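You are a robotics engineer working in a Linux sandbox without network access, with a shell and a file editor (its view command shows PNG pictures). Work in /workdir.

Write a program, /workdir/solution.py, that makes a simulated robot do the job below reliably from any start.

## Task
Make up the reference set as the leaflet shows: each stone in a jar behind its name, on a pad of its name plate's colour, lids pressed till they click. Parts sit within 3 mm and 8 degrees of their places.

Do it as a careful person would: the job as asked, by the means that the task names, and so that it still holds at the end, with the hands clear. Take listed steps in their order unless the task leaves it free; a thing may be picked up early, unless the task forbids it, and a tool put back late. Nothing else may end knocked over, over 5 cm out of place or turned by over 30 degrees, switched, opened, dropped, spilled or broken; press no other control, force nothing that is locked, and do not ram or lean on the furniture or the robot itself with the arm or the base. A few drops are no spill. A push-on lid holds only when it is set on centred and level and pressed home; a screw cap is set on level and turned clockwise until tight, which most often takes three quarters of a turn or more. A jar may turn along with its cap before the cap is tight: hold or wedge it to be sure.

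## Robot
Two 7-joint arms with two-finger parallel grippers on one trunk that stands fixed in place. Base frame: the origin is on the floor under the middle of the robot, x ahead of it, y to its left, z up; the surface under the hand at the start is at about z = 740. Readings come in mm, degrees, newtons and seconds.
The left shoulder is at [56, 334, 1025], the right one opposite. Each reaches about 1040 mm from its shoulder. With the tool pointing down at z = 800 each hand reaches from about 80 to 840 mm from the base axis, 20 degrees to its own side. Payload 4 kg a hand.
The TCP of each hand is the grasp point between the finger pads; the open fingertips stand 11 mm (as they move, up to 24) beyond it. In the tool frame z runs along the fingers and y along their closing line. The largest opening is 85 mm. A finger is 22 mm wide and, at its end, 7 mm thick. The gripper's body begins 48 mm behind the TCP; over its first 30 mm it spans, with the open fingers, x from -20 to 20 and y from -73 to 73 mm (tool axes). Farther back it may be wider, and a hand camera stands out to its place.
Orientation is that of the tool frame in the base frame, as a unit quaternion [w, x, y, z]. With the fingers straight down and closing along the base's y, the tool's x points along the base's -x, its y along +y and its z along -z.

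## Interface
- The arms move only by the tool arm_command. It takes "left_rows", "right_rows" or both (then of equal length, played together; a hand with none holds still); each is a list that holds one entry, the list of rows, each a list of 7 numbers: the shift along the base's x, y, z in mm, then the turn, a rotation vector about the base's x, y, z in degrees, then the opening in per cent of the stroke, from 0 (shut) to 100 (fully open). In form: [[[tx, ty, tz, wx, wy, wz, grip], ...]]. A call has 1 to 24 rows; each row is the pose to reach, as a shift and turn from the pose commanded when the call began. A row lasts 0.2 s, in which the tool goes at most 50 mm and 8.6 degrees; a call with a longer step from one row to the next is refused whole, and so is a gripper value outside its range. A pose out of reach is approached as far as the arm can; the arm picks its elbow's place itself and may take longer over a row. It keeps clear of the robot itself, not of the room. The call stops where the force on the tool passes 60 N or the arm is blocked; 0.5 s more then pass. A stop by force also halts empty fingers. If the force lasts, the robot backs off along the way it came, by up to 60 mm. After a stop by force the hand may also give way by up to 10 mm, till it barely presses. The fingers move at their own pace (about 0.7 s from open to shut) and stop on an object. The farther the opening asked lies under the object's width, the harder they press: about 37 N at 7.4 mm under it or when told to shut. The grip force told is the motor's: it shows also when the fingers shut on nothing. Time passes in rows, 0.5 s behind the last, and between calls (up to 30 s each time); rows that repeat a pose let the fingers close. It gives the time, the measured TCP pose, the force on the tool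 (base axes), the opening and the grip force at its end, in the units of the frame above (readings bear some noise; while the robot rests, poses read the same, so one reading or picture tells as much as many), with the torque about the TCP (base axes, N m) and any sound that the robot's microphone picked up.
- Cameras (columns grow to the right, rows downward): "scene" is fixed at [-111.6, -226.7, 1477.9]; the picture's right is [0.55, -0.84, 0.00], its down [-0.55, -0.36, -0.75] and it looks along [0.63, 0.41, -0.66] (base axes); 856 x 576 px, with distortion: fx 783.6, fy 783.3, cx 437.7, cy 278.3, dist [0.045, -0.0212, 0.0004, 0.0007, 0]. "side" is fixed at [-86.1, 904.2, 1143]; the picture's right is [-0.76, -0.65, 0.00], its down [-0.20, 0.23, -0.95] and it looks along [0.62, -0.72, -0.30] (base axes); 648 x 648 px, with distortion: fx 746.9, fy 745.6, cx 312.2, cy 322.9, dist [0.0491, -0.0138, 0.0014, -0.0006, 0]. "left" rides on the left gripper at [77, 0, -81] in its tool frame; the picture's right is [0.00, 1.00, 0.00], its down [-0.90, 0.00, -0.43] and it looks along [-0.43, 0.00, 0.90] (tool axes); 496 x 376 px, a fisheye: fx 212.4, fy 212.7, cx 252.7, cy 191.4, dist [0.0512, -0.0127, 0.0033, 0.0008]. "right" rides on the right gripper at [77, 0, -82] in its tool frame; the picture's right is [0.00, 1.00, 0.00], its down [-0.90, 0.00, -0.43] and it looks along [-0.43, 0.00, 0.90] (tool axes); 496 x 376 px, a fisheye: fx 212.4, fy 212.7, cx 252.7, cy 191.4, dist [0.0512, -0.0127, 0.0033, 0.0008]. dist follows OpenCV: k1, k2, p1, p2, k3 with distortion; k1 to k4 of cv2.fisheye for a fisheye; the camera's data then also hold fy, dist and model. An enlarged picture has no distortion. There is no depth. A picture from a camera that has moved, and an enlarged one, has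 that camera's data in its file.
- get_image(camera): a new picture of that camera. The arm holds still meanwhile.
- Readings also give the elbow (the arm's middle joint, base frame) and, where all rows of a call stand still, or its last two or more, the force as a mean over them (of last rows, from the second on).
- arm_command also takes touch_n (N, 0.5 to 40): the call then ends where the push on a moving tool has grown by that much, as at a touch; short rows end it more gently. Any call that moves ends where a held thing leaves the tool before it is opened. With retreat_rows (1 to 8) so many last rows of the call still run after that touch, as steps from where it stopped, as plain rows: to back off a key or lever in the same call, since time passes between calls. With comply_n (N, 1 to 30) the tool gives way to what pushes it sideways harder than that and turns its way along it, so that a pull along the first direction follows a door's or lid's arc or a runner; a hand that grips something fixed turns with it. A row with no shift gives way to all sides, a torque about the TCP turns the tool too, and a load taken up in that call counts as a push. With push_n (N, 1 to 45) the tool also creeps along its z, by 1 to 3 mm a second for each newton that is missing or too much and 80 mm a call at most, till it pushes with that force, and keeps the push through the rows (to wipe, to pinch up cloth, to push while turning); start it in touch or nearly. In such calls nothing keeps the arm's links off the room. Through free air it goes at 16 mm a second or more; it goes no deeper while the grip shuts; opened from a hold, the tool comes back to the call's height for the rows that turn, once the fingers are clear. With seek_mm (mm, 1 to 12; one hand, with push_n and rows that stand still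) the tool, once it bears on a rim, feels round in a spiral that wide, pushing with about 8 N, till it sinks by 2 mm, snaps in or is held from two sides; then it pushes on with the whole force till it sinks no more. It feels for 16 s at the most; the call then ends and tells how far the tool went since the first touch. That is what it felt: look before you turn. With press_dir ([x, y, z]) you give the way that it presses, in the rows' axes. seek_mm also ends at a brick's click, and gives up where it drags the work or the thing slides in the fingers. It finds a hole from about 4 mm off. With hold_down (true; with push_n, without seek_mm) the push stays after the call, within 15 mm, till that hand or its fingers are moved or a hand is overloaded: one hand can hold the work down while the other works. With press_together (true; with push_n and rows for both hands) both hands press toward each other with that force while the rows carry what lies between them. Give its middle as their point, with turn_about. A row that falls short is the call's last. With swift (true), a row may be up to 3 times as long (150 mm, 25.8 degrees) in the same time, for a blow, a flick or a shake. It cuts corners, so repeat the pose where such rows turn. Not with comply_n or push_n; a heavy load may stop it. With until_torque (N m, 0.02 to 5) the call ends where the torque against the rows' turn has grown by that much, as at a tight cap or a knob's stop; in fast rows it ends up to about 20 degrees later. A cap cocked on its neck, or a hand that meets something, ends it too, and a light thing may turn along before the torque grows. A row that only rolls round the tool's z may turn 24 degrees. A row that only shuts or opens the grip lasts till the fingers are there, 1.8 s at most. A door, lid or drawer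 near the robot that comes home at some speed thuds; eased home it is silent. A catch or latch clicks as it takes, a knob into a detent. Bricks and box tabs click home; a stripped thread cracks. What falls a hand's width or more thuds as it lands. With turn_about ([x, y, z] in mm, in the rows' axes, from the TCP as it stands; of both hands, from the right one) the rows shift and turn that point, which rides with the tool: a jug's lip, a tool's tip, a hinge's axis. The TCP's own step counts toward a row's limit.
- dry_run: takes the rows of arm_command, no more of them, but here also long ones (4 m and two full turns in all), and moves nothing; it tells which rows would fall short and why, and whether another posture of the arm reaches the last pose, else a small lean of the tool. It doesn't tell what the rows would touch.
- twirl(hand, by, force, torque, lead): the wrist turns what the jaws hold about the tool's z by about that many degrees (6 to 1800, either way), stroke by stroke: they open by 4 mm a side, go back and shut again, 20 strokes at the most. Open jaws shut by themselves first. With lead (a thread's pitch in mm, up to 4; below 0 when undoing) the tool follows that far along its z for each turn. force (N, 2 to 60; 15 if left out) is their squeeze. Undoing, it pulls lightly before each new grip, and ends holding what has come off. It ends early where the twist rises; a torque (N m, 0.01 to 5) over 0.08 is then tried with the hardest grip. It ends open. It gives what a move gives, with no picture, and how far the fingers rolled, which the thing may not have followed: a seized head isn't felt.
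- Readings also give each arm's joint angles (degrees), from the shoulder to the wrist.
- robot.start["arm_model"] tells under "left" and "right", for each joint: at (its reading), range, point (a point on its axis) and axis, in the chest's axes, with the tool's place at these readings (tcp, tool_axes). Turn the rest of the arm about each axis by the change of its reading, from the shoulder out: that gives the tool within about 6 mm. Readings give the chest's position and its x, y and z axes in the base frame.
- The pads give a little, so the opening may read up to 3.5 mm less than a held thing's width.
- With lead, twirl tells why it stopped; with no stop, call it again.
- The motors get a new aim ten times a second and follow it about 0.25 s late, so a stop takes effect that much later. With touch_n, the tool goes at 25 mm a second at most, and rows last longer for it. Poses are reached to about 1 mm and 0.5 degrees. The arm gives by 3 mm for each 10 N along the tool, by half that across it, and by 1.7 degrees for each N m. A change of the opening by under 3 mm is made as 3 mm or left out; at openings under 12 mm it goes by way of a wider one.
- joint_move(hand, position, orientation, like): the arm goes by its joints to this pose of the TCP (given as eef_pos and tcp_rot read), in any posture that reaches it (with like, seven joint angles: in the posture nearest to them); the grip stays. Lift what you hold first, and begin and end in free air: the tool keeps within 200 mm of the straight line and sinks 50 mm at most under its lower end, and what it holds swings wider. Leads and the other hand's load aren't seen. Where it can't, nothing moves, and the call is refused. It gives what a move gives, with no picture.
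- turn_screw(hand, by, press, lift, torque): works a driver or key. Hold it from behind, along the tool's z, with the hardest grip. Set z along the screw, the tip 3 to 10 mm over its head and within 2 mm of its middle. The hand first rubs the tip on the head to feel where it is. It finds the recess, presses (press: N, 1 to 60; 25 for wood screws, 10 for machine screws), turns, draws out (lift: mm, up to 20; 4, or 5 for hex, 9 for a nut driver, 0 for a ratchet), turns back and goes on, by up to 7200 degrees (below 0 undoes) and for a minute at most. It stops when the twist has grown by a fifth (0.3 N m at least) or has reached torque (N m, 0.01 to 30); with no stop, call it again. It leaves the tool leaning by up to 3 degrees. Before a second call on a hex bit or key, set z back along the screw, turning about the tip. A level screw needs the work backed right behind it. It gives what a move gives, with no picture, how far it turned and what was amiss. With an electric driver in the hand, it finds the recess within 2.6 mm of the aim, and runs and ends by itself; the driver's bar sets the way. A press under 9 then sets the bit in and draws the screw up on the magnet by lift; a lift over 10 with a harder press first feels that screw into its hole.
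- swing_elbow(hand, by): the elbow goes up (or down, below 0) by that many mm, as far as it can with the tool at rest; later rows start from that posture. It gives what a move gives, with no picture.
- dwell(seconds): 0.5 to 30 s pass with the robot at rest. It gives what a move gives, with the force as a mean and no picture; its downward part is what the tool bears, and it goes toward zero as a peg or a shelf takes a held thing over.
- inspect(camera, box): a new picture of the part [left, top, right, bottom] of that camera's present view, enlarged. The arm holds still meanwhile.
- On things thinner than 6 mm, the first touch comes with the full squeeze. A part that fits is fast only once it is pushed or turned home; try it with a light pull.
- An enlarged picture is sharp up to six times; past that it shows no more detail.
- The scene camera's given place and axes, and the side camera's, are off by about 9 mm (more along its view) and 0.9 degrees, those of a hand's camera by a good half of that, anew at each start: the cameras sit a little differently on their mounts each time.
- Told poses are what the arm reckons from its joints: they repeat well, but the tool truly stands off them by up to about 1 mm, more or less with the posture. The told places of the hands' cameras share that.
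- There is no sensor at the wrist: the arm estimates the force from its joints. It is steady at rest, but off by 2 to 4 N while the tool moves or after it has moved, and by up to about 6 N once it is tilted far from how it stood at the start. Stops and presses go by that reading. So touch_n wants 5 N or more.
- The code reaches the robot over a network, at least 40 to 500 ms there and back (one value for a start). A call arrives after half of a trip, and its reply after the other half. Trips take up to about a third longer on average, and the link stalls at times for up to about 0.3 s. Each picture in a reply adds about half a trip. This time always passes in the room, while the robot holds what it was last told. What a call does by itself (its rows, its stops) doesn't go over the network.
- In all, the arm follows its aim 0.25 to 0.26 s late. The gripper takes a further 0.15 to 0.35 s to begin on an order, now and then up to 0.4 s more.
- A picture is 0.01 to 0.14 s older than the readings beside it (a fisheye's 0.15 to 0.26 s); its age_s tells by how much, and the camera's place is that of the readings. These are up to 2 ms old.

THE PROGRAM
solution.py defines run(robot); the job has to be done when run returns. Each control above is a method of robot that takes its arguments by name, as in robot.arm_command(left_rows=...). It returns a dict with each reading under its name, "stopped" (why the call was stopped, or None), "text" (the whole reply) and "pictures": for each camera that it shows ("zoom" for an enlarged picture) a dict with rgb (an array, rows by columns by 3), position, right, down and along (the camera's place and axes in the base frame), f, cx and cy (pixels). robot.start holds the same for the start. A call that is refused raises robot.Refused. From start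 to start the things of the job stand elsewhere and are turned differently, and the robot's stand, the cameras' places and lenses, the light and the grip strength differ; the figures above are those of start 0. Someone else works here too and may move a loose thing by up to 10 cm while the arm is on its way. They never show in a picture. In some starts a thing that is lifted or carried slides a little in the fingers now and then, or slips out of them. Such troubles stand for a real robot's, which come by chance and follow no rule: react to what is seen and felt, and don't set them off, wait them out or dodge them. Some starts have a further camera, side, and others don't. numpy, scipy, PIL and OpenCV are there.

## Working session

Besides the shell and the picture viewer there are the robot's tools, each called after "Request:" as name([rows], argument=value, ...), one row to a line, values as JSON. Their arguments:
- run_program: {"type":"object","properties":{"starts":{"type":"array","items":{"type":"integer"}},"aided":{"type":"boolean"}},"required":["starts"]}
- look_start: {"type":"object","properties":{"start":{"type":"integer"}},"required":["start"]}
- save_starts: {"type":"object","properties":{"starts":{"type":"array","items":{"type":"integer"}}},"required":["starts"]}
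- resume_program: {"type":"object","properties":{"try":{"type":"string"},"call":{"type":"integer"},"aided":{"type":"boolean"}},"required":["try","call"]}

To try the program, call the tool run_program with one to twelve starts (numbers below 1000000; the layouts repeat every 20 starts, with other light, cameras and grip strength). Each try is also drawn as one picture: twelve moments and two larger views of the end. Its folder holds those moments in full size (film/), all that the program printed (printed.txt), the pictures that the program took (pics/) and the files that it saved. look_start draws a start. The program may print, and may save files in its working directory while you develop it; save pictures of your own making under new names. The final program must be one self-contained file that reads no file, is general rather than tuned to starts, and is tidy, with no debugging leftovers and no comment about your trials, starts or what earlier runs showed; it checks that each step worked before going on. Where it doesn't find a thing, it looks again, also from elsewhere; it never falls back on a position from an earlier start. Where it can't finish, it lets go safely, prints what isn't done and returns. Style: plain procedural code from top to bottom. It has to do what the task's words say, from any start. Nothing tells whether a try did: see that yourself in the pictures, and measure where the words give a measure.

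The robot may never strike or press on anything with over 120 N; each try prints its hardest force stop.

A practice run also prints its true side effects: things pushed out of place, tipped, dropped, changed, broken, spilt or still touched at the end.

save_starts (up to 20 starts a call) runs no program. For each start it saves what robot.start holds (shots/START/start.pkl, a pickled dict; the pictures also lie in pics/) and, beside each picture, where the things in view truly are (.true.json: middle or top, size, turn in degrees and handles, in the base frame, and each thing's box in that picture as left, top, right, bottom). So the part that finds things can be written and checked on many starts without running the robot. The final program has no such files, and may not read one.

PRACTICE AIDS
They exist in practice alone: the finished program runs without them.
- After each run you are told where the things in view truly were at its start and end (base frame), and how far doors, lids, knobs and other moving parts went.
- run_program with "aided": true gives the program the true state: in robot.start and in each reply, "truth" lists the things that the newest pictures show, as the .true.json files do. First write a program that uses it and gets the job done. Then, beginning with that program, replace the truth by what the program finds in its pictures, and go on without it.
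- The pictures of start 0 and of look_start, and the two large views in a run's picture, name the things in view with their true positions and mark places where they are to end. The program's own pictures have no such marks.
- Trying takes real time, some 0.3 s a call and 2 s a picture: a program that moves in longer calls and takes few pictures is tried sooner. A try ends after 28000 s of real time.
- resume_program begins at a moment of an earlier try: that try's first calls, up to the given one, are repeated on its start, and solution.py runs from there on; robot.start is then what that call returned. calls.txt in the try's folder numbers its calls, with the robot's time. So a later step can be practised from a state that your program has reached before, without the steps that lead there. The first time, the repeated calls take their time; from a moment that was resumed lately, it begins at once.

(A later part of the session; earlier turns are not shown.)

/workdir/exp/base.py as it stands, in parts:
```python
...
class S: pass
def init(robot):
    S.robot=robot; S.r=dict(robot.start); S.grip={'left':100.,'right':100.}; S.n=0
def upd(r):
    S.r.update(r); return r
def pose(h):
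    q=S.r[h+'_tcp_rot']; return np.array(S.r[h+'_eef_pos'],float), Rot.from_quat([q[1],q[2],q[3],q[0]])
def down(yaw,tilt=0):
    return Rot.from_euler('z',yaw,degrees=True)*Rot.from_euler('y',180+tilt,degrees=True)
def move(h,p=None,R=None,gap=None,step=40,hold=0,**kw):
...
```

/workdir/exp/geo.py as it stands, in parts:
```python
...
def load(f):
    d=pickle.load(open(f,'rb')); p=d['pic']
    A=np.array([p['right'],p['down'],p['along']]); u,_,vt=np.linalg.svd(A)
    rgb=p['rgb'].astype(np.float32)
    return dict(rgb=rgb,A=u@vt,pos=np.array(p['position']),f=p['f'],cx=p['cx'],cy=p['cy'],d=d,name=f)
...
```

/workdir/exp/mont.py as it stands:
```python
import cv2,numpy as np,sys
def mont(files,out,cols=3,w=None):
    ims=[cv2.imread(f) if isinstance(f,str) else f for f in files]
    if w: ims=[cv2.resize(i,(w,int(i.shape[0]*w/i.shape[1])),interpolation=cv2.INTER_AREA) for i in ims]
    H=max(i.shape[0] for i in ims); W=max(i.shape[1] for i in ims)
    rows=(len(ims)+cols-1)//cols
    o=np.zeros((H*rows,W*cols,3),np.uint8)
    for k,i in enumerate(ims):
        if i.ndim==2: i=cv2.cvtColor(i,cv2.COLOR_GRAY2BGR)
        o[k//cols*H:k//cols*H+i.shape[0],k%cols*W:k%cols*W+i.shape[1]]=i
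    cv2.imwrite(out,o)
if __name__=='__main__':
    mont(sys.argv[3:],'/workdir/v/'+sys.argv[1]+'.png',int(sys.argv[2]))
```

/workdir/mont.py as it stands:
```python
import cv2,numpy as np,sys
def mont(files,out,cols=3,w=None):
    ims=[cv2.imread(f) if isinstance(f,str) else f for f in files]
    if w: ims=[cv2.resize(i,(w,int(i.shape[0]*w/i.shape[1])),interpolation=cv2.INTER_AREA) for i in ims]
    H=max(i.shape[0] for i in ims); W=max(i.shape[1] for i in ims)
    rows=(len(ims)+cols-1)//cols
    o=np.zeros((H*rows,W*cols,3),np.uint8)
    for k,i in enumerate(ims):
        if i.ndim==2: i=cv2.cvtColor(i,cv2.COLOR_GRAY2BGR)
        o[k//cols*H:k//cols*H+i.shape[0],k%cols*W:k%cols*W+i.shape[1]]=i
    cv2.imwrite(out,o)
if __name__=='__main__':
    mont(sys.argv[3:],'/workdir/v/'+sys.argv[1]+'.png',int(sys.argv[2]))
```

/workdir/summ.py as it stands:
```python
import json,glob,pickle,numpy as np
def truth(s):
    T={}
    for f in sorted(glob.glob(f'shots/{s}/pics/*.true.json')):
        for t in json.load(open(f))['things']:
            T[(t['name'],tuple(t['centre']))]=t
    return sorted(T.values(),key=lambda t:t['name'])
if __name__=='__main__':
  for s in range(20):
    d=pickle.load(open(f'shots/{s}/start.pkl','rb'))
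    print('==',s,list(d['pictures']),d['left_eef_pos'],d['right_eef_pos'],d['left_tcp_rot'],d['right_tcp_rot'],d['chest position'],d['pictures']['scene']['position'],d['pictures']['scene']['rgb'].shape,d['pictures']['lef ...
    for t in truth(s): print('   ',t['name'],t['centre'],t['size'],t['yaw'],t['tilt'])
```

View /workdir/start0/pics/000_scene.png

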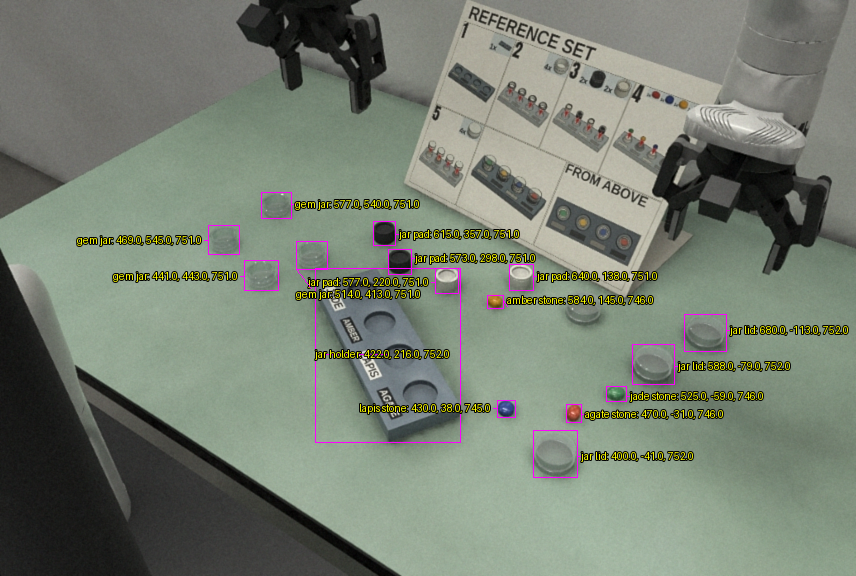

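```bash
cd /workdir; python3 - <<'E'
from summ import *
import cv2
from mont import mont
ims=[]
for s in range(20):
    d=pickle.load(open(f'shots/{s}/start.pkl','rb'))
    im=d['pictures']['scene']['rgb'][...,::-1].copy()
    cv2.putText(im,str(s),(10,40),0,1.4,(0,0,255),3)
    ims.append(im)
    print(s,list(d['pictures']),d['left_eef_pos'],d['right_eef_pos'],d['left_tcp_rot'],d['right_tcp_rot'],d['chest position'],d['pictures']['scene']['position'],d['pictures']['scene']['rgb'].shape,d['pictures']['left']['rgb'].shape, round(d['pictures']['left']['f']))
mont(ims,'v/a.png',4,480)
print({k:v for k,v in d.items() if k not in('pictures','text')})
E
cat exp/ortho.py; ls runs/004_start0 runs/005_start0 runs/006_start1
```

```text
0 ['scene', 'right', 'left', 'side'] [454.7, 297.8, 1073.5] [529.0, -125.4, 1002.9] [0.001, -0.001, 1.0, 0.0] [0.001, -0.001, 1.0, 0.0] [0.1, 0.3, 1024.7] [-111.6 -226.7 1477.9] (576, 856, 3) (376, 496, 3) 212
1 ['scene', 'right', 'left', 'side'] [480.4, 254.2, 1051.7] [425.2, -174.9, 1073.7] [0.0, 0.0, 1.0, 0.0] [0.0, -0.001, 1.0, 0.0] [-0.1, -0.1, 1024.6] [  78.2 -226.9 1538. ] (576, 856, 3) (376, 496, 3) 212
2 ['scene', 'right', 'left', 'side'] [436.9, 142.9, 1078.8] [483.6, -248.0, 1027.2] [0.0, 0.0, 1.0, 0.0] [0.001, 0.0, 1.0, 0.0] [0.1, 0.0, 1024.9] [ 233.   713.  1408.9] (576, 856, 3) (376, 496, 3) 212
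3 ['scene', 'right', 'left', 'side'] [490.7, 232.6, 1018.2] [452.6, -81.6, 1069.7] [0.001, 0.0, 1.0, 0.0] [0.0, 0.0, 1.0, 0.0] [-0.1, 0.1, 1024.9] [ 370.   912.9 1405.2] (576, 856, 3) (376, 496, 3) 212
4 ['scene', 'right', 'left', 'side'] [478.3, 258.7, 1035.6] [496.4, -222.1, 1004.1] [0.0, -0.001, 1.0, 0.0] [0.0, 0.0, 1.0, 0.0] [0.1, -0.0, 1024.7] [  28.2 -365.  1469.6] (576, 856, 3) (376, 496, 3) 212
5 ['scene', 'right', 'left', 'side'] [495.3, 223.9, 1059.8] [481.4, -251.9, 1012.6] [0.0, 0.0, 1.0, 0.0] [0.0, -0.001, 1.0, 0.0] [0.0, -0.1, 1025.0] [ 296.5  791.6 1353.9] (576, 856, 3) (376, 496, 3) 212
6 ['scene', 'right', 'left', 'side'] [426.6, 171.3, 1075.7] [514.3, -176.8, 1011.9] [0.0, -0.001, 1.0, 0.0] [0.001, 0.0, 1.0, 0.0] [0.1, -0.1, 1024.8] [  34.1  728.2 1381. ] (576, 856, 3) (376, 496, 3) 212
7 ['scene', 'right', 'left', 'side'] [465.2, 282.2, 1059.0] [429.4, -163.5, 1084.8] [0.001, 0.0, 1.0, 0.0] [0.0, 0.0, 1.0, 0.0] [-0.0, -0.0, 1024.9] [ 166.2 -876.8 1643.5] (576, 856, 3) (376, 496, 3) 212
8 ['scene', 'right', 'left', 'side'] [430.6, 159.8, 1064.3] [463.1, -285.0, 1026.0] [0.0, 0.0, 1.0, 0.0] [0.0, 0.0, 1.0, 0.0] [0.0, -0.1, 1024.9] [ 409.   820.4 1425.7] (576, 856, 3) (376, 496, 3) 212
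9 ['scene', 'right', 'left', 'side'] [437.1, 143.4, 1090.1] [413.5, -201.5, 1082.4] [0.0, 0.0, 1.0, 0.0] [0.001, -0.001, 1.0, 0.0] [0.0, -0.1, 1024.8] [ 157.7  998.2 1547.7] (576, 856, 3) (376, 496, 3) 212
10 ['scene', 'right', 'left', 'side'] [413.6, 202.1, 1087.3] [443.2, -122.7, 1037.6] [0.0, 0.0, 1.0, 0.001] [0.0, 0.0, 1.0, 0.0] [-0.0, 0.0, 1024.7] [ 171.9  831.4 1353.4] (576, 856, 3) (376, 496, 3) 212
11 ['scene', 'right', 'left', 'side'] [428.3, 167.7, 1091.6] [496.8, -220.5, 1006.6] [0.0, 0.0, 1.0, 0.0] [0.0, 0.0, 1.0, 0.0] [0.2, -0.1, 1024.8] [ 254.9  830.4 1332.3] (576, 856, 3) (376, 496, 3) 212
12 ['scene', 'right', 'left', 'side'] [476.8, 260.5, 1056.2] [423.2, -180.0, 1094.4] [0.0, -0.001, 1.0, 0.0] [0.001, -0.001, 1.0, 0.001] [0.3, -0.1, 1024.7] [  16.7 -291.5 1493.7] (576, 856, 3) (376, 496, 3) 212
13 ['scene', 'right', 'left', 'side'] [415.0, 198.2, 1090.6] [555.3, -292.0, 985.2] [0.0, -0.001, 1.0, 0.0] [0.0, 0.001, 1.0, -0.001] [0.1, -0.1, 1024.7] [ 146.2  729.6 1420.7] (576, 856, 3) (376, 496, 3) 212
14 ['scene', 'right', 'left', 'side'] [509.6, 188.4, 1036.5] [505.8, -198.4, 1023.3] [0.001, 0.0, 1.0, 0.0] [0.0, 0.0, 1.0, 0.0] [0.2, 0.2, 1024.9] [ 515.   823.1 1467.5] (576, 856, 3) (376, 496, 3) 212
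15 ['scene', 'right', 'left', 'side'] [491.6, 230.5, 1070.0] [511.8, -182.7, 1016.9] [0.0, 0.001, 1.0, 0.0] [-0.001, 0.0, 1.0, 0.0] [0.1, 0.1, 1024.8] [ 204.6  674.  1602.7] (576, 856, 3) (376, 496, 3) 212
16 ['scene', 'right', 'left', 'side'] [441.8, 125.9, 1050.9] [540.1, -318.7, 999.6] [0.0, 0.0, 1.0, 0.0] [0.0, -0.001, 1.0, 0.0] [-0.0, -0.0, 1024.7] [ 189.1 -397.7 1622. ] (576, 856, 3) (376, 496, 3) 212
17 ['scene', 'right', 'left', 'side'] [429.9, 163.2, 1076.1] [497.4, -219.1, 1063.5] [0.0, -0.001, 1.0, 0.0] [0.001, 0.0, 1.0, -0.001] [-0.1, 0.0, 1024.7] [ 238.   769.3 1457.9] (576, 856, 3) (376, 496, 3) 212
18 ['scene', 'right', 'left', 'side'] [523.0, 147.3, 995.5] [506.1, -308.2, 1009.0] [0.0, 0.0, 1.0, 0.0] [0.0, 0.0, 1.0, 0.0] [-0.2, 0.1, 1024.8] [ 294.   744.5 1426.5] (576, 856, 3) (376, 496, 3) 212
19 ['scene', 'right', 'left', 'side'] [435.5, 146.8, 1054.2] [481.6, -252.0, 1053.5] [0.0, -0.001, 1.0, 0.0] [0.001, 0.0, 1.0, -0.001] [0.0, 0.1, 1024.9] [ 250.8  802.5 1329.8] (576, 856, 3) (376, 496, 3) 212
{'stopped': None, 'time': 0.0, 'left_eef_pos': [435.5, 146.8, 1054.2], 'left_tcp_rot': [0.0, -0.001, 1.0, 0.0], 'left_ft_force': [0.0, 0.0, 0.0], 'left_torque': [0.0, 0.0, 0.0], 'left_finger_gap': 85.1, 'left_finger_force': 0.0, 'left_joint angles': [8.3, 17.0, -23.8, 86.3, 7.0, 78.1, 147.3], 'left_elbow': [180.1, 317.9, 1428.0], 'right_eef_pos': [481.6, -252.0, 1053.5], 'right_tcp_rot': [0.001, 0.0, 1.0, -0.001], 'right_ft_force': [0.0, 0.0, 0.0], 'right_torque': [0.0, 0.0, 0.0], 'right_finger_gap': 85.1, 'right_finger_force': 0.2, 'right_joint angles': [-32.6, 33.7, -74.3, 83.8, 32.5, 86.5, 139.1], 'right_elbow': [247.0, -460.9, 1377.8], 'chest position': [0.0, 0.1, 1024.9], 'chest axes': [[1.0, 0.0004, 0.0], [-0.0004, 1.0, 0.0], [0.0, 0.0, 1.0]], 'arm_model':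 {'left': {'at': [8.35, 17.04, -23.83, 86.34, 6.96, 78.11, 147.28], 'range': [[-175.0, 175.0], [-126.0, 126.0], [-175.0, 175.0], [2.0, 145.0], [-175.0, 175.0], [-117.0, 117.0], [-175.0, 175.0]], 'point': [[60.0, 330.0, -128.4], [60.8, 335.3, 0.0], [122.7, 332.7, 201.1], [180.4, 318.3, 403.0], [348.8, 202.8, 360.8], [435.9, 146.7, 338.9], [435.8, 146.6, 171.5]], 'axis': [[0.0, 0.0, -1.0], [0.1451, 0.9894, 0.0], [0.2899, -0.0425, 0.9561], [0.515, 0.849, -0.1184], [0.8236, -0.5283, -0.2064], [0.54, 0.8417, 0.0002], [-0.0003, 0.0004, -1.0]], 'slides': [False, False, False, False, False, False, False], 'tcp': [435.7, 146.6, 29.4], 'tool_axes': [[-1.0, -0.0006, 0.0003], [-0.0006, 1.0, 0.0004], [-0.0003, 0.0004, -1.0]]}, 'right': {'at': [-32.59, 33.69, -74.25, 83.83, 32.5, 86.52, 139.12], 'range': [[-175.0, 175.0], [-126.0, 126.0], [-175.0, 175.0], [2.0, 145.0], [-175.0, 175.0], [-117.0, 117.0], [-175.0, 175.0]], 'point': [[60.0, -330.0, -128.4], [57.1, -334.5, 0.0], [152.0, -402.7, 175.1], [246.9, -461.4, 353.5], [400.9, -321.0, 344.4], [480.7, -251.7, 338.0], [481.0, -251.9, 170.5]], 'axis': [[0.0, 0.0, 1.0], [0.5386, 0.8426, 0.0], [-0.4673, 0.2987, -0.8321], [-0.5286, 0.66, 0.5338], [-0.7547, -0.6533, 0.0602], [-0.6546, 0.756, -0.003], [-0.0023, 0.002, 1.0]], 'slides': [False, False, False, False, False, False, False], 'tcp': [481.3, -252.2, 28.5], 'tool_axes': [[-1.0, -0.0001, -0.0023], [-0.0001, 1.0, -0.002], [0.0023, -0.002, -1.0]]}}}
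from geo import *
from mont import mont
def ortho(v,m,x0,x1,y0,y1,z,res=1.):
    X,Y=np.meshgrid(np.arange(x0,x1,res),np.arange(y0,y1,res),indexing='ij')
    u=proj(v,m,np.stack([X,Y,0*X+z],-1)).astype(np.float32)
    return cv2.remap(v['rgb'],u[...,0],u[...,1],cv2.INTER_LINEAR,borderValue=(-1,-1,-1),borderMode=cv2.BORDER_CONSTANT),(u>1).all(-1)&(u<494).all(-1)
if __name__=='__main__':
  outs=[]
  for s in (1,3,9,18):
    best=np.full((620,1100),1e9); im=np.zeros((620,1100,3),np.float32); G=np.zeros((620,1100))
    for f in sorted(glob.glob(f'../runs/006_start{s}/s*_s[lr].pkl')):
        v=load(f); o,ok=ortho(v,np.zeros(6),250,870,-420,680,751)
        X,Y=np.meshgrid(np.arange(250,870),np.arange(-420,680),indexing='ij')
        d=np.hypot(X-v['pos'][0]-20,Y-v['pos'][1]); d[~ok]=1e9
        l=np.log(np.maximum(o,0)+4); g=l[...,1]-(l[...,0]+l[...,2])/2; g/=np.median(g[d<200])
        k=d<best; best[k]=d[k]; im[k]=o[k]; G[k]=g[k]
    outs+= [im[::-1,::-1,::-1].clip(0,255).astype(np.uint8),np.clip(cv2.GaussianBlur(G,(0,0),1)[::-1,::-1]*170,0,255).astype(np.uint8)]
  mont(outs,'../v/a.png',2,w=900)
runs/004_start0:
calls.txt
film
film.png
pics
printed.txt
s01_H.pkl
s01_H.png
s02_H.pkl
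s02_H.png
s03_H.pkl
s03_H.png
s04_H.pkl
s04_H.png
s05_H.pkl
s05_H.png
s06_H.pkl
s06_H.png
s07_H.pkl
s07_H.png
s08_H.pkl
s08_H.png
s09_pk.pkl
s09_pk.png
s10_pk.pkl
s10_pk.png
s11_pk.pkl
s11_pk.png
s12_pk.pkl
s12_pk.png
s13_pk.pkl
s13_pk.png
s14_gem.pkl
s14_gem.png
s15_gem.pkl
s15_gem.png
s16_gem.pkl
s16_gem.png
s17_pad.pkl
s17_pad.png
s18_pad.pkl
s18_pad.png
s19_pad.pkl
s19_pad.png
s20_lid.pkl
s20_lid.png
s21_lid.pkl
s21_lid.png
s22_lid.pkl
s22_lid.png
s23_amber.pkl
s23_amber.png
s24_amber.pkl
s24_amber.png
s25_agate.pkl
s25_agate.png
s26_agate.pkl
s26_agate.png
s27_jade.pkl
s27_jade.png
s28_jade.pkl
s28_jade.png
s29_lapis.pkl
s29_lapis.png
s30_lapis.pkl
s30_lapis.png
solution.py

runs/005_start0:
calls.txt
film
film.png
pics
printed.txt
s01_held.pkl
s01_held.png
s02_done.pkl
s02_done.png
s03_held.pkl
s03_held.png
s04_done.pkl
s04_done.png
s05_held.pkl
s05_held.png
s06_done.pkl
s06_done.png
s07_held.pkl
s07_held.png
s08_done.pkl
s08_done.png
s09_held.pkl
s09_held.png
s10_done.pkl
s10_done.png
s11_held.pkl
s11_held.png
s12_done.pkl
s12_done.png
s13_held.pkl
s13_held.png
s14_done.pkl
s14_done.png
s15_held.pkl
s15_held.png
s16_done.pkl
s16_done.png
s17_held.pkl
s17_held.png
s18_done.pkl
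s18_done.png
s19_held.pkl
s19_held.png
s20_done.pkl
s20_done.png
s21_held.pkl
s21_held.png
s22_done.pkl
s22_done.png
s23_held.pkl
s23_held.png
s24_done.pkl
s24_done.png
solution.py

runs/006_start1:
calls.txt
film
film.png
pics
printed.txt
s01_sl.pkl
s01_sl.png
s02_sl.pkl
s02_sl.png
s03_sl.pkl
s03_sl.png
s04_sl.pkl
s04_sl.png
s05_fish.pkl
s05_fish.png
s06_sr.pkl
s06_sr.png
s07_sr.pkl
s07_sr.png
s08_sr.pkl
s08_sr.png
s09_sr.pkl
s09_sr.png
s10_jade.pkl
s10_jade.png
s11_held.pkl
s11_held.png
s12_amber.pkl
s12_amber.png
s13_held.pkl
s13_held.png
s14_lapis.pkl
s14_lapis.png
s15_held.pkl
s15_held.png
s16_agate.pkl
s16_agate.png
s17_held.pkl
s17_held.png
solution.py
```

View /workdir/v/a.png

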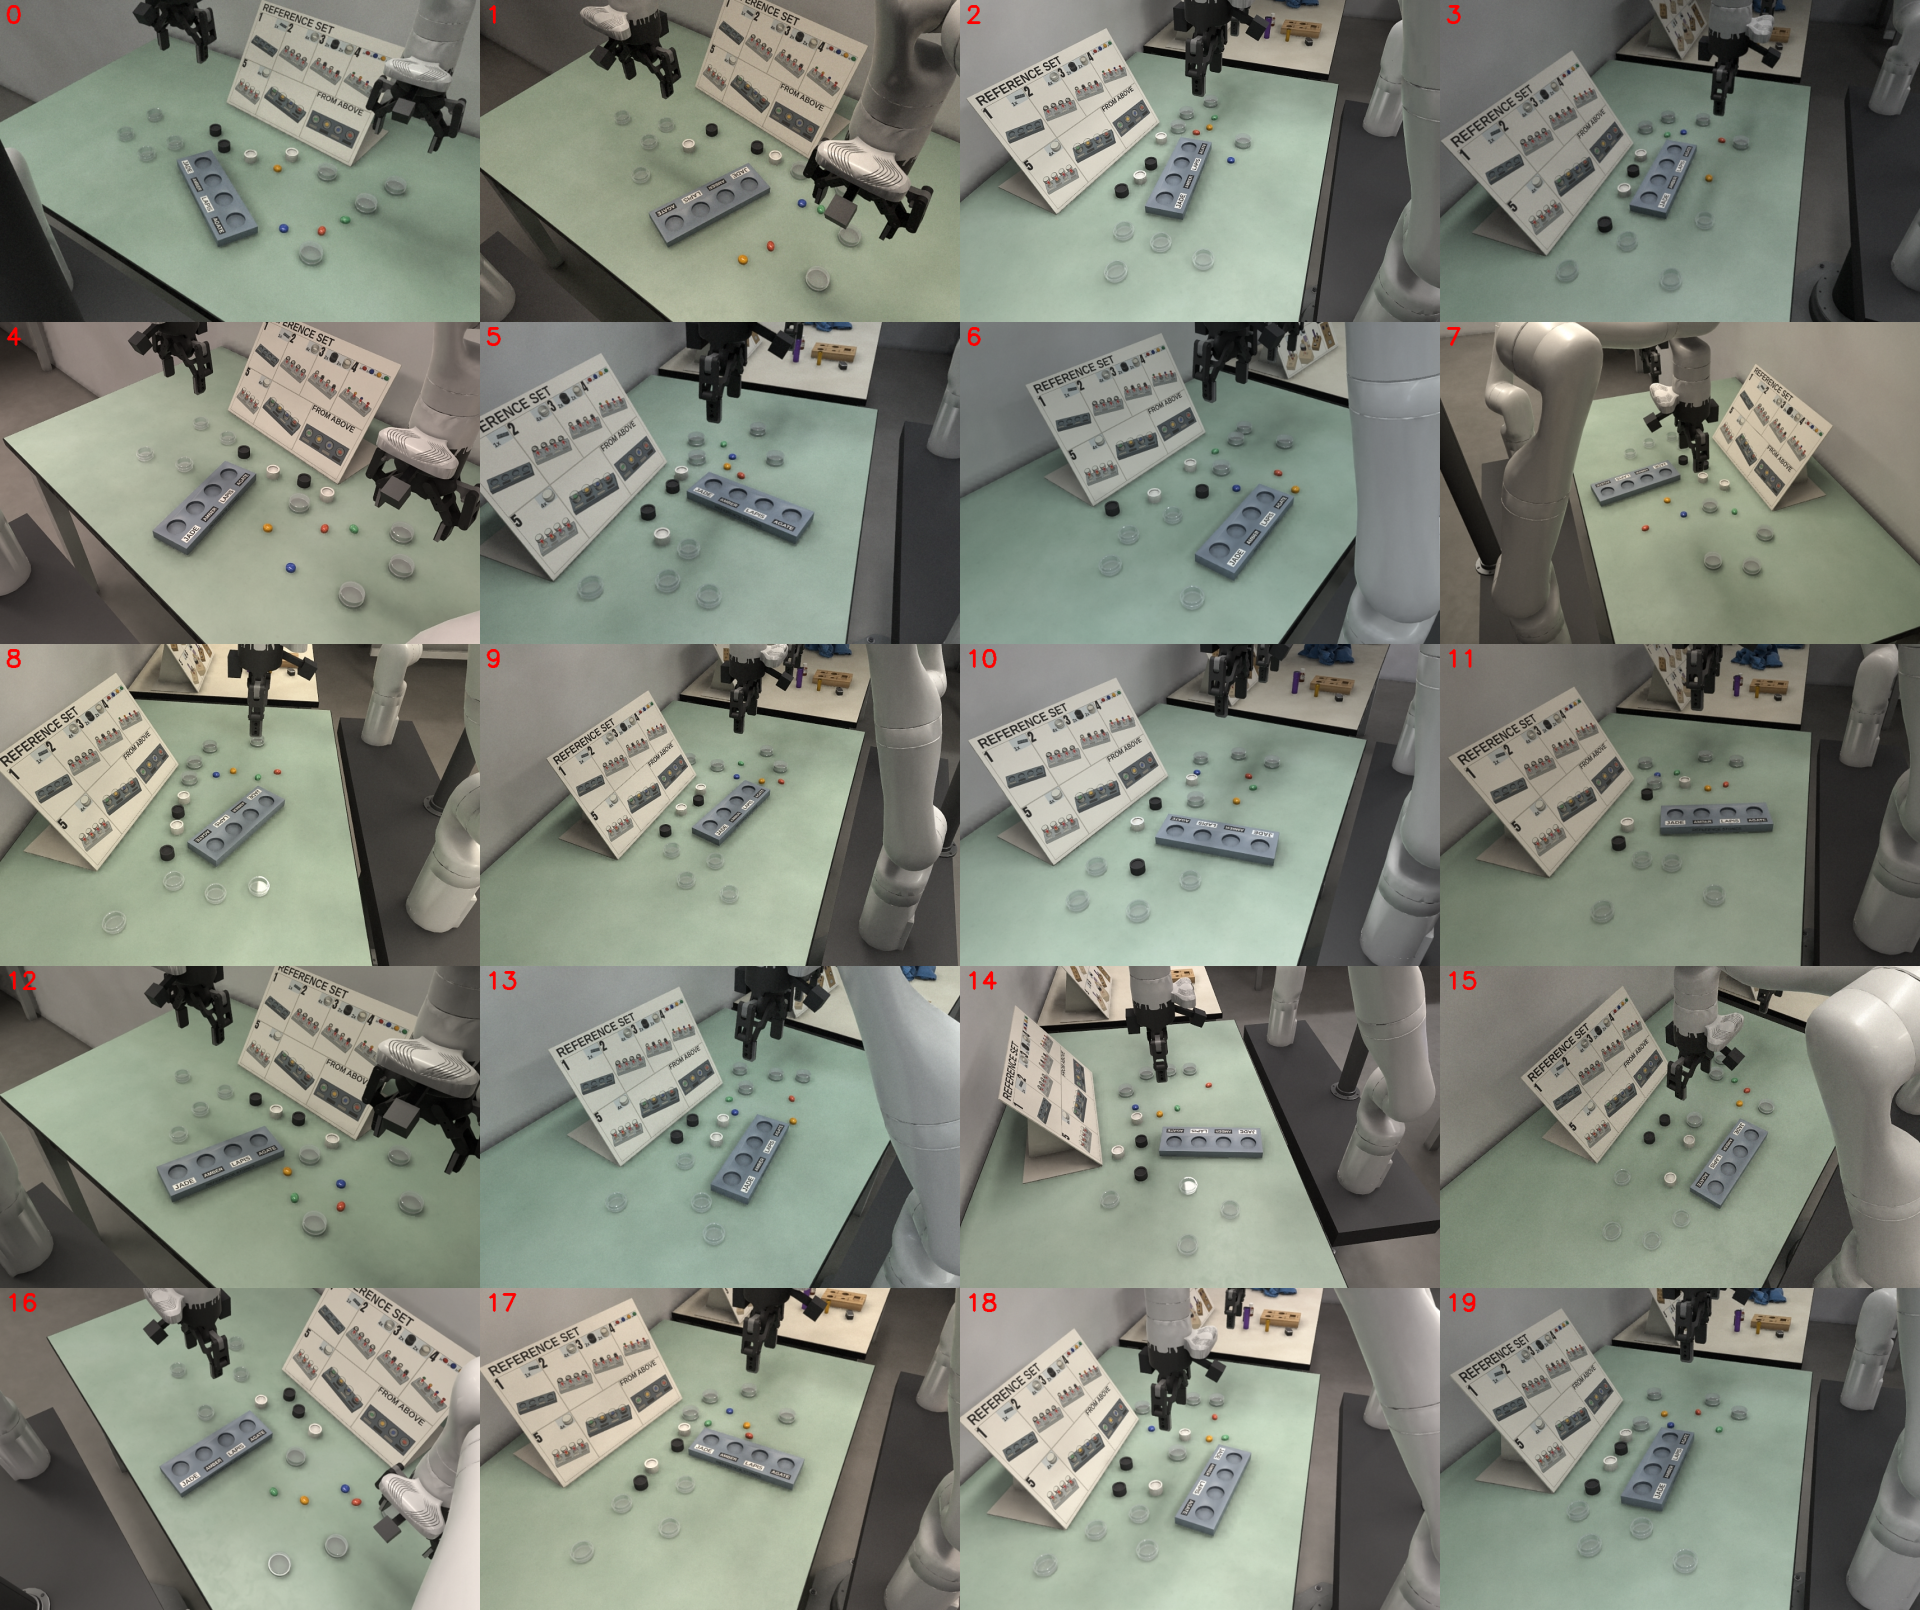

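```bash
cd /workdir; python3 - <<'E'
from mont import mont
import glob
mont(sorted(glob.glob('runs/005_start0/s*.png')),'v/a.png',6,320)
mont(sorted(glob.glob('runs/004_start0/s*.png')),'v/b.png',6,320)
E
```

```text
(no output)
```

View /workdir/v/a.png

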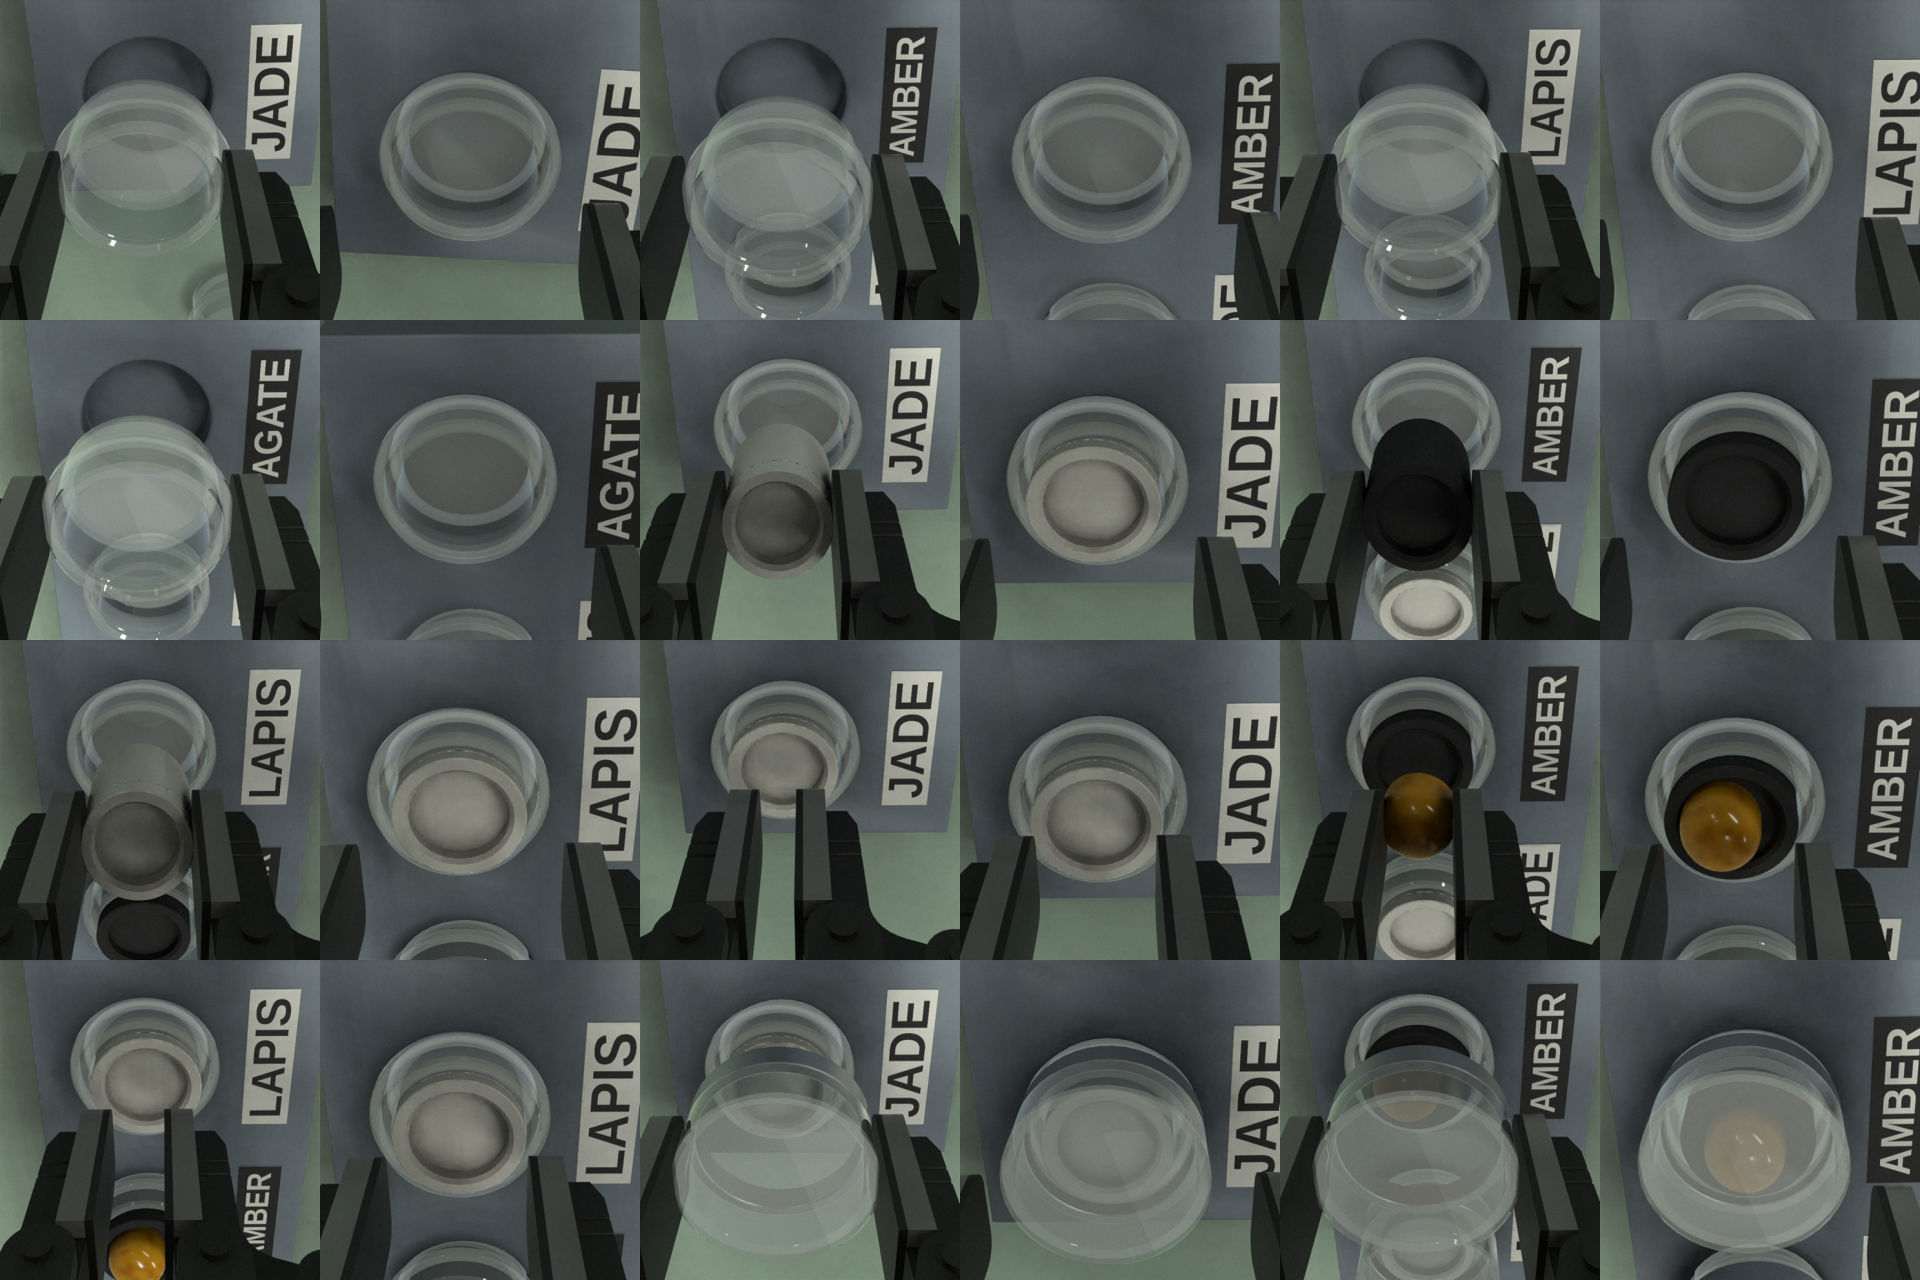

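View /workdir/v/b.png

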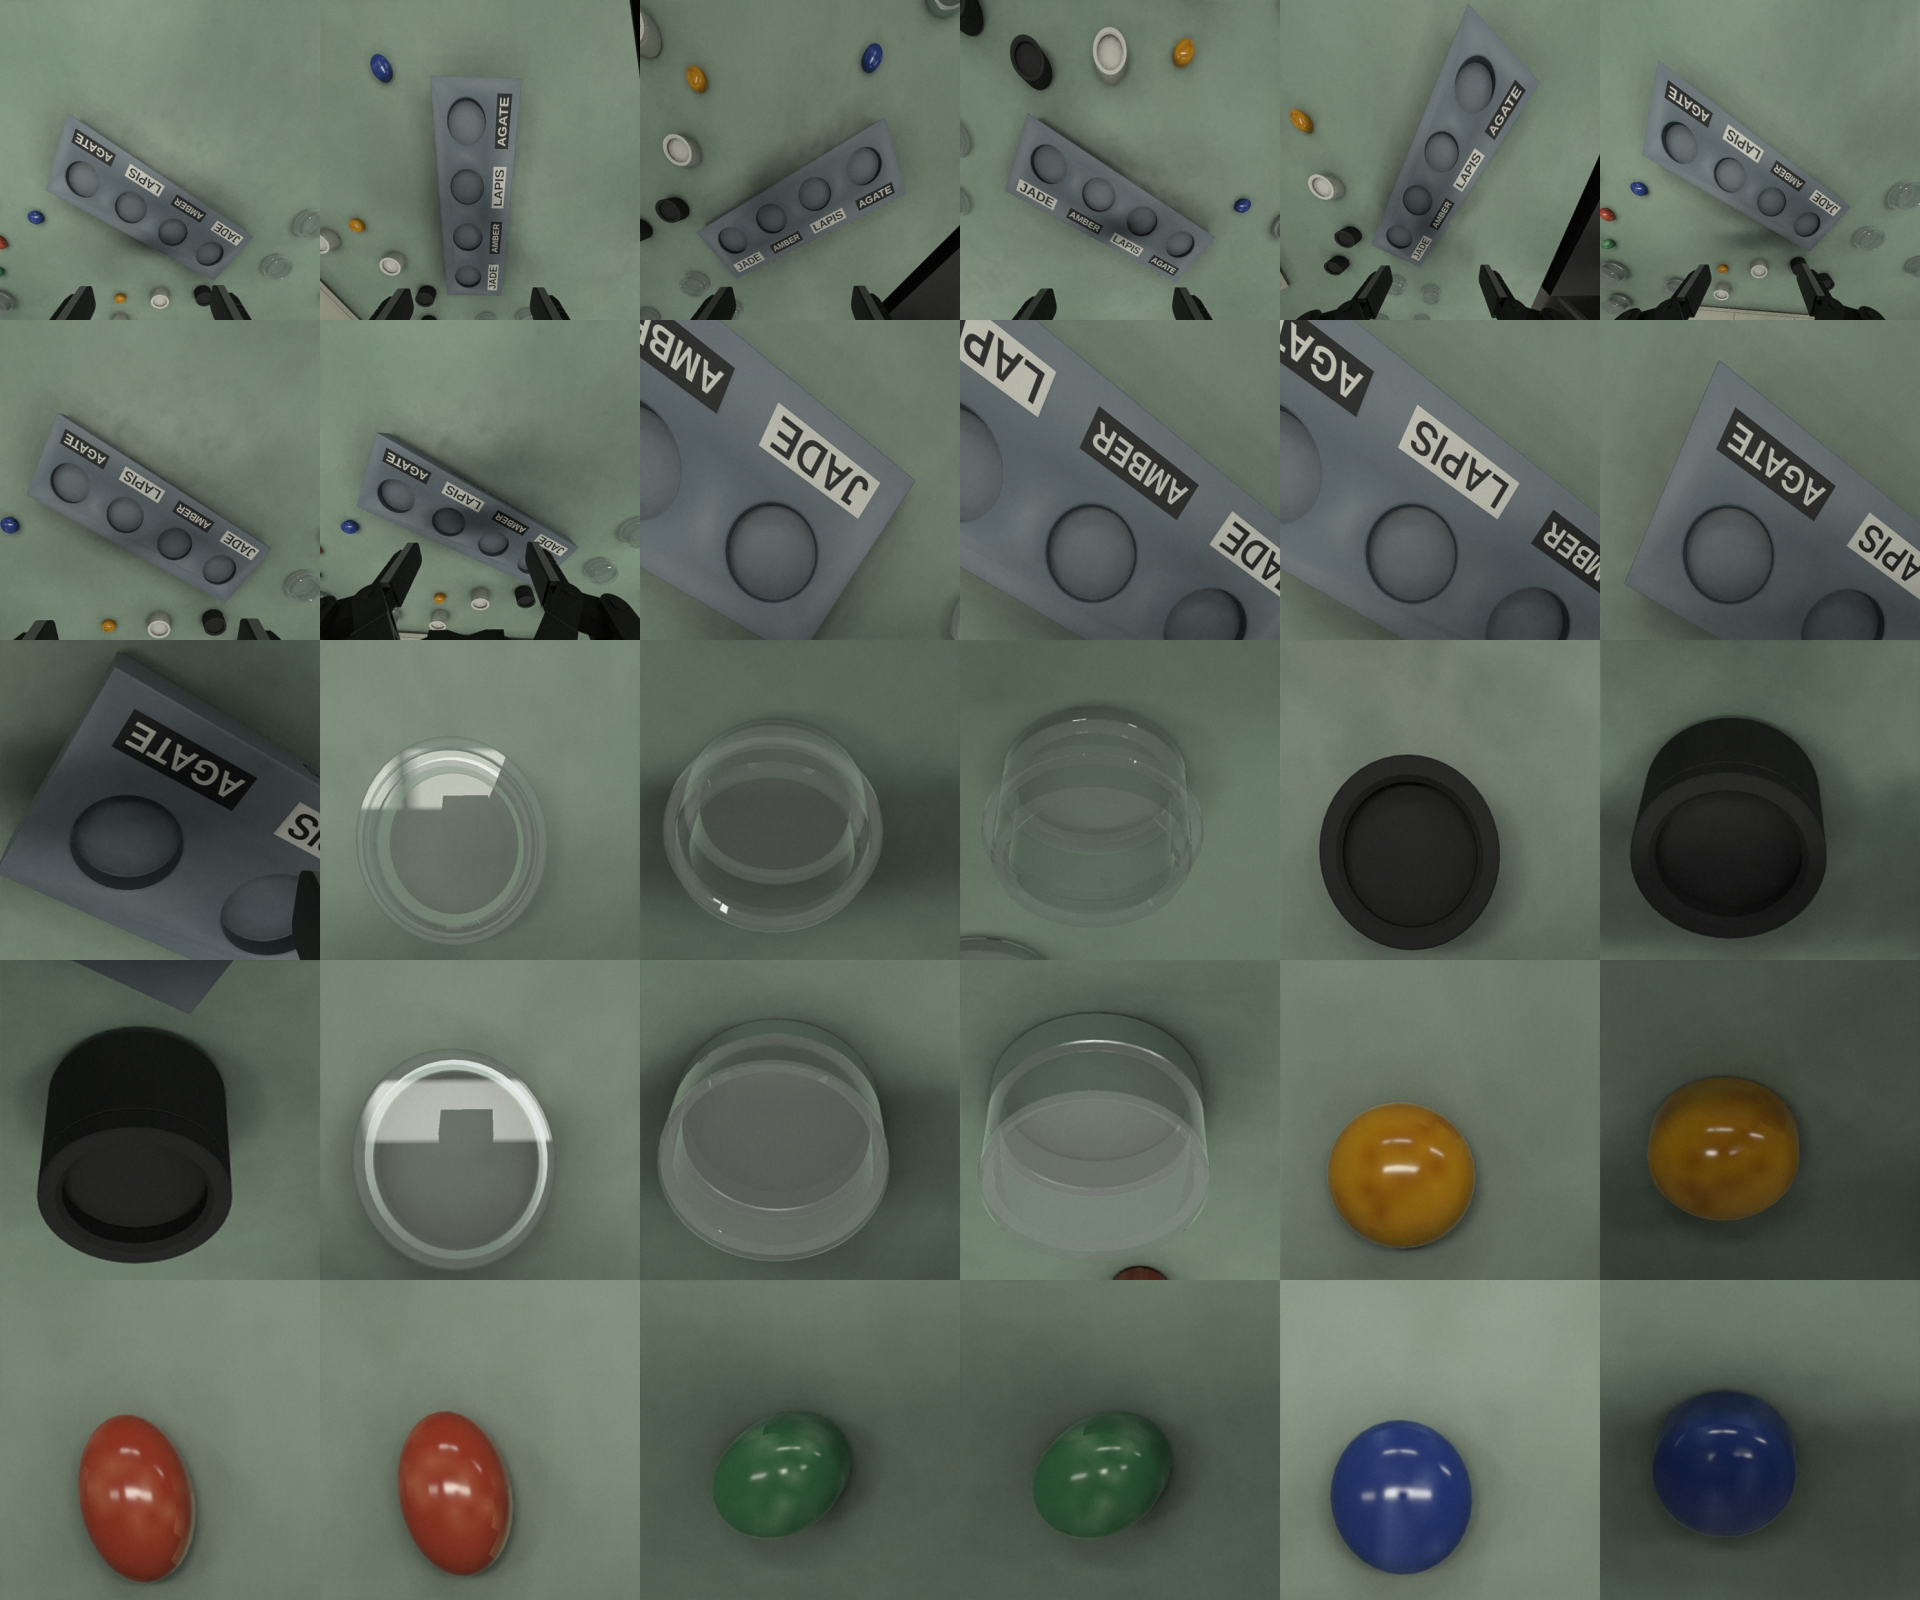

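```bash
cd /workdir; cat > exp/e5.py <<'E'
def run(robot):
    init(robot)
    import time
    move('right',[350,-450,1000])
    out=open('log.txt','w')
    h='left'
    def step(d,w=(0,0,0),n=1,**kw):
        p0,R0=pose(h); t0=S.r['time']
        r=upd(robot.arm_command(left_rows=[[[*(np.array(d)*(i+1)/n),*(np.array(w)*(i+1)/n),50.] for i in range(n)]],**kw))
        p,R=pose(h)
        print(d,w,'moved',(p-p0).round(1),(R*R0.inv()).as_rotvec(degrees=True).round(2),'at',p,(R*down(0).inv()).as_rotvec(degrees=True).round(2)[:2],'F',r['left_ft_force'],'dt',round(r['time']-t0,2),file=out)
    for P,yaw in (([500,150,830],30),([620,0,830],120)):
        move(h,P,down(yaw),gap=42.5); print('==',pose(h)[0],file=out)
        step([0,0,0]); step([0,0,0])
        for k in range(5): step([.3,0,0])
        for k in range(6): step([-.3,0,0])
        for k in range(4): step([0,.3,0])
        for k in range(5): step([0,-.3,0])
        for k in range(4): step([0,0,-5],n=2)
        step([0,0,20],n=2)
        for k in range(4): step([0,0,-5],n=2,touch_n=6)
        step([0,0,20],n=2)
        for k in range(3): step([0,0,0],[.3,0,0])
        for k in range(3): step([0,0,0],[-.3,0,0])
        for d in ([30,0,0],[-30,0,0],[0,30,0],[0,-30,0],[0,0,30],[0,0,-30],[0,0,30],[0,0,-30]): step(d)
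    out.close()
    print(robot.dry_run(left_rows=[[[400,0,0,0,0,0,50],[0,0,0,0,0,170,50],[0,0,0,0,0,300,50]]]))
E
cat exp/base.py exp/e5.py > solution.py
```

```text
(no output)
```

Request:
run_program(starts=[0])

```text
start 0: the program ran to its end; ended at 122 s after 96 calls; force stops 0; side effects: none; picture: runs/007_start0/film.png
truly, at the start (base frame, mm): jar holder middle [422.0, 216.0, 752.0], turned -122.0 degrees; gem jar middle [441.0, 443.0, 751.0], turned -95.0 degrees; jar pad middle [577.0, 220.0, 751.0], turned 5.0 degrees; jade stone middle [525.0, -59.0, 746.0], turned -58.0 degrees; gem jar middle [469.0, 545.0, 751.0], turned -93.0 degrees; jar pad middle [615.0, 357.0, 751.0], turned -90.0 degrees; amber stone middle [584.0, 145.0, 746.0], turned 90.0 degrees; gem jar middle [514.0, 413.0, 751.0], turned -88.0 degrees; jar pad middle [640.0, 138.0, 751.0], turned -22.0 degrees; lapis stone middle [430.0, 38.0, 745.0], turned -47.0 degrees; gem jar middle [577.0, 540.0, 751.0], turned -103.0 degrees; jar pad middle [573.0, 298.0, 751.0], turned -121.0 degrees; agate stone middle [470.0, -31.0, 746.0], turned 6.0 degrees; jar lid middle [400.0, -41.0, 752.0], turned -128.0 degrees; jar lid middle [680.0, -113.0, 752.0], turned -65.0 degrees; jar lid middle [588.0, -79.0, 752.0], turned -84.0 degrees
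truly, at the end (base frame, mm): jar holder middle [422.0, 216.0, 752.0], turned -122.0 degrees; gem jar middle [441.0, 443.0, 751.0], turned -95.0 degrees; jar pad middle [577.0, 220.0, 751.0], turned 5.0 degrees; jade stone middle [525.0, -59.0, 746.0], turned -58.0 degrees; gem jar middle [469.0, 545.0, 751.0], turned -93.0 degrees; jar pad middle [615.0, 357.0, 751.0], turned -90.0 degrees; amber stone middle [584.0, 145.0, 746.0], turned 90.0 degrees; gem jar middle [514.0, 413.0, 751.0], turned -88.0 degrees; jar pad middle [640.0, 138.0, 751.0], turned -22.0 degrees; lapis stone middle [430.0, 38.0, 745.0], turned -47.0 degrees; gem jar middle [577.0, 540.0, 751.0], turned -103.0 degrees; jar pad middle [573.0, 298.0, 751.0], turned -121.0 degrees; agate stone middle [470.0, -31.0, 746.0], turned 6.0 degrees; jar lid middle [400.0, -41.0, 752.0], turned -128.0 degrees; jar lid middle [680.0, -113.0, 752.0], turned -65.0 degrees; jar lid middle [588.0, -79.0, 752.0], turned -84.0 degrees
{'stopped': None, 'text': 'left hand would fall short: row 1, 2, 3 (row 1: joint 4 at its end (1 is at the shoulder); short by 312.0 mm and 0.0 degrees; another posture of the arm reaches the last pose)', 'left hand would fall short': 'row 1, 2, 3 (row 1: joint 4 at its end (1 is at the shoulder); short by 312.0 mm and 0.0 degrees; another posture of the arm reaches the last pose)', 'pictures': {}}
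```

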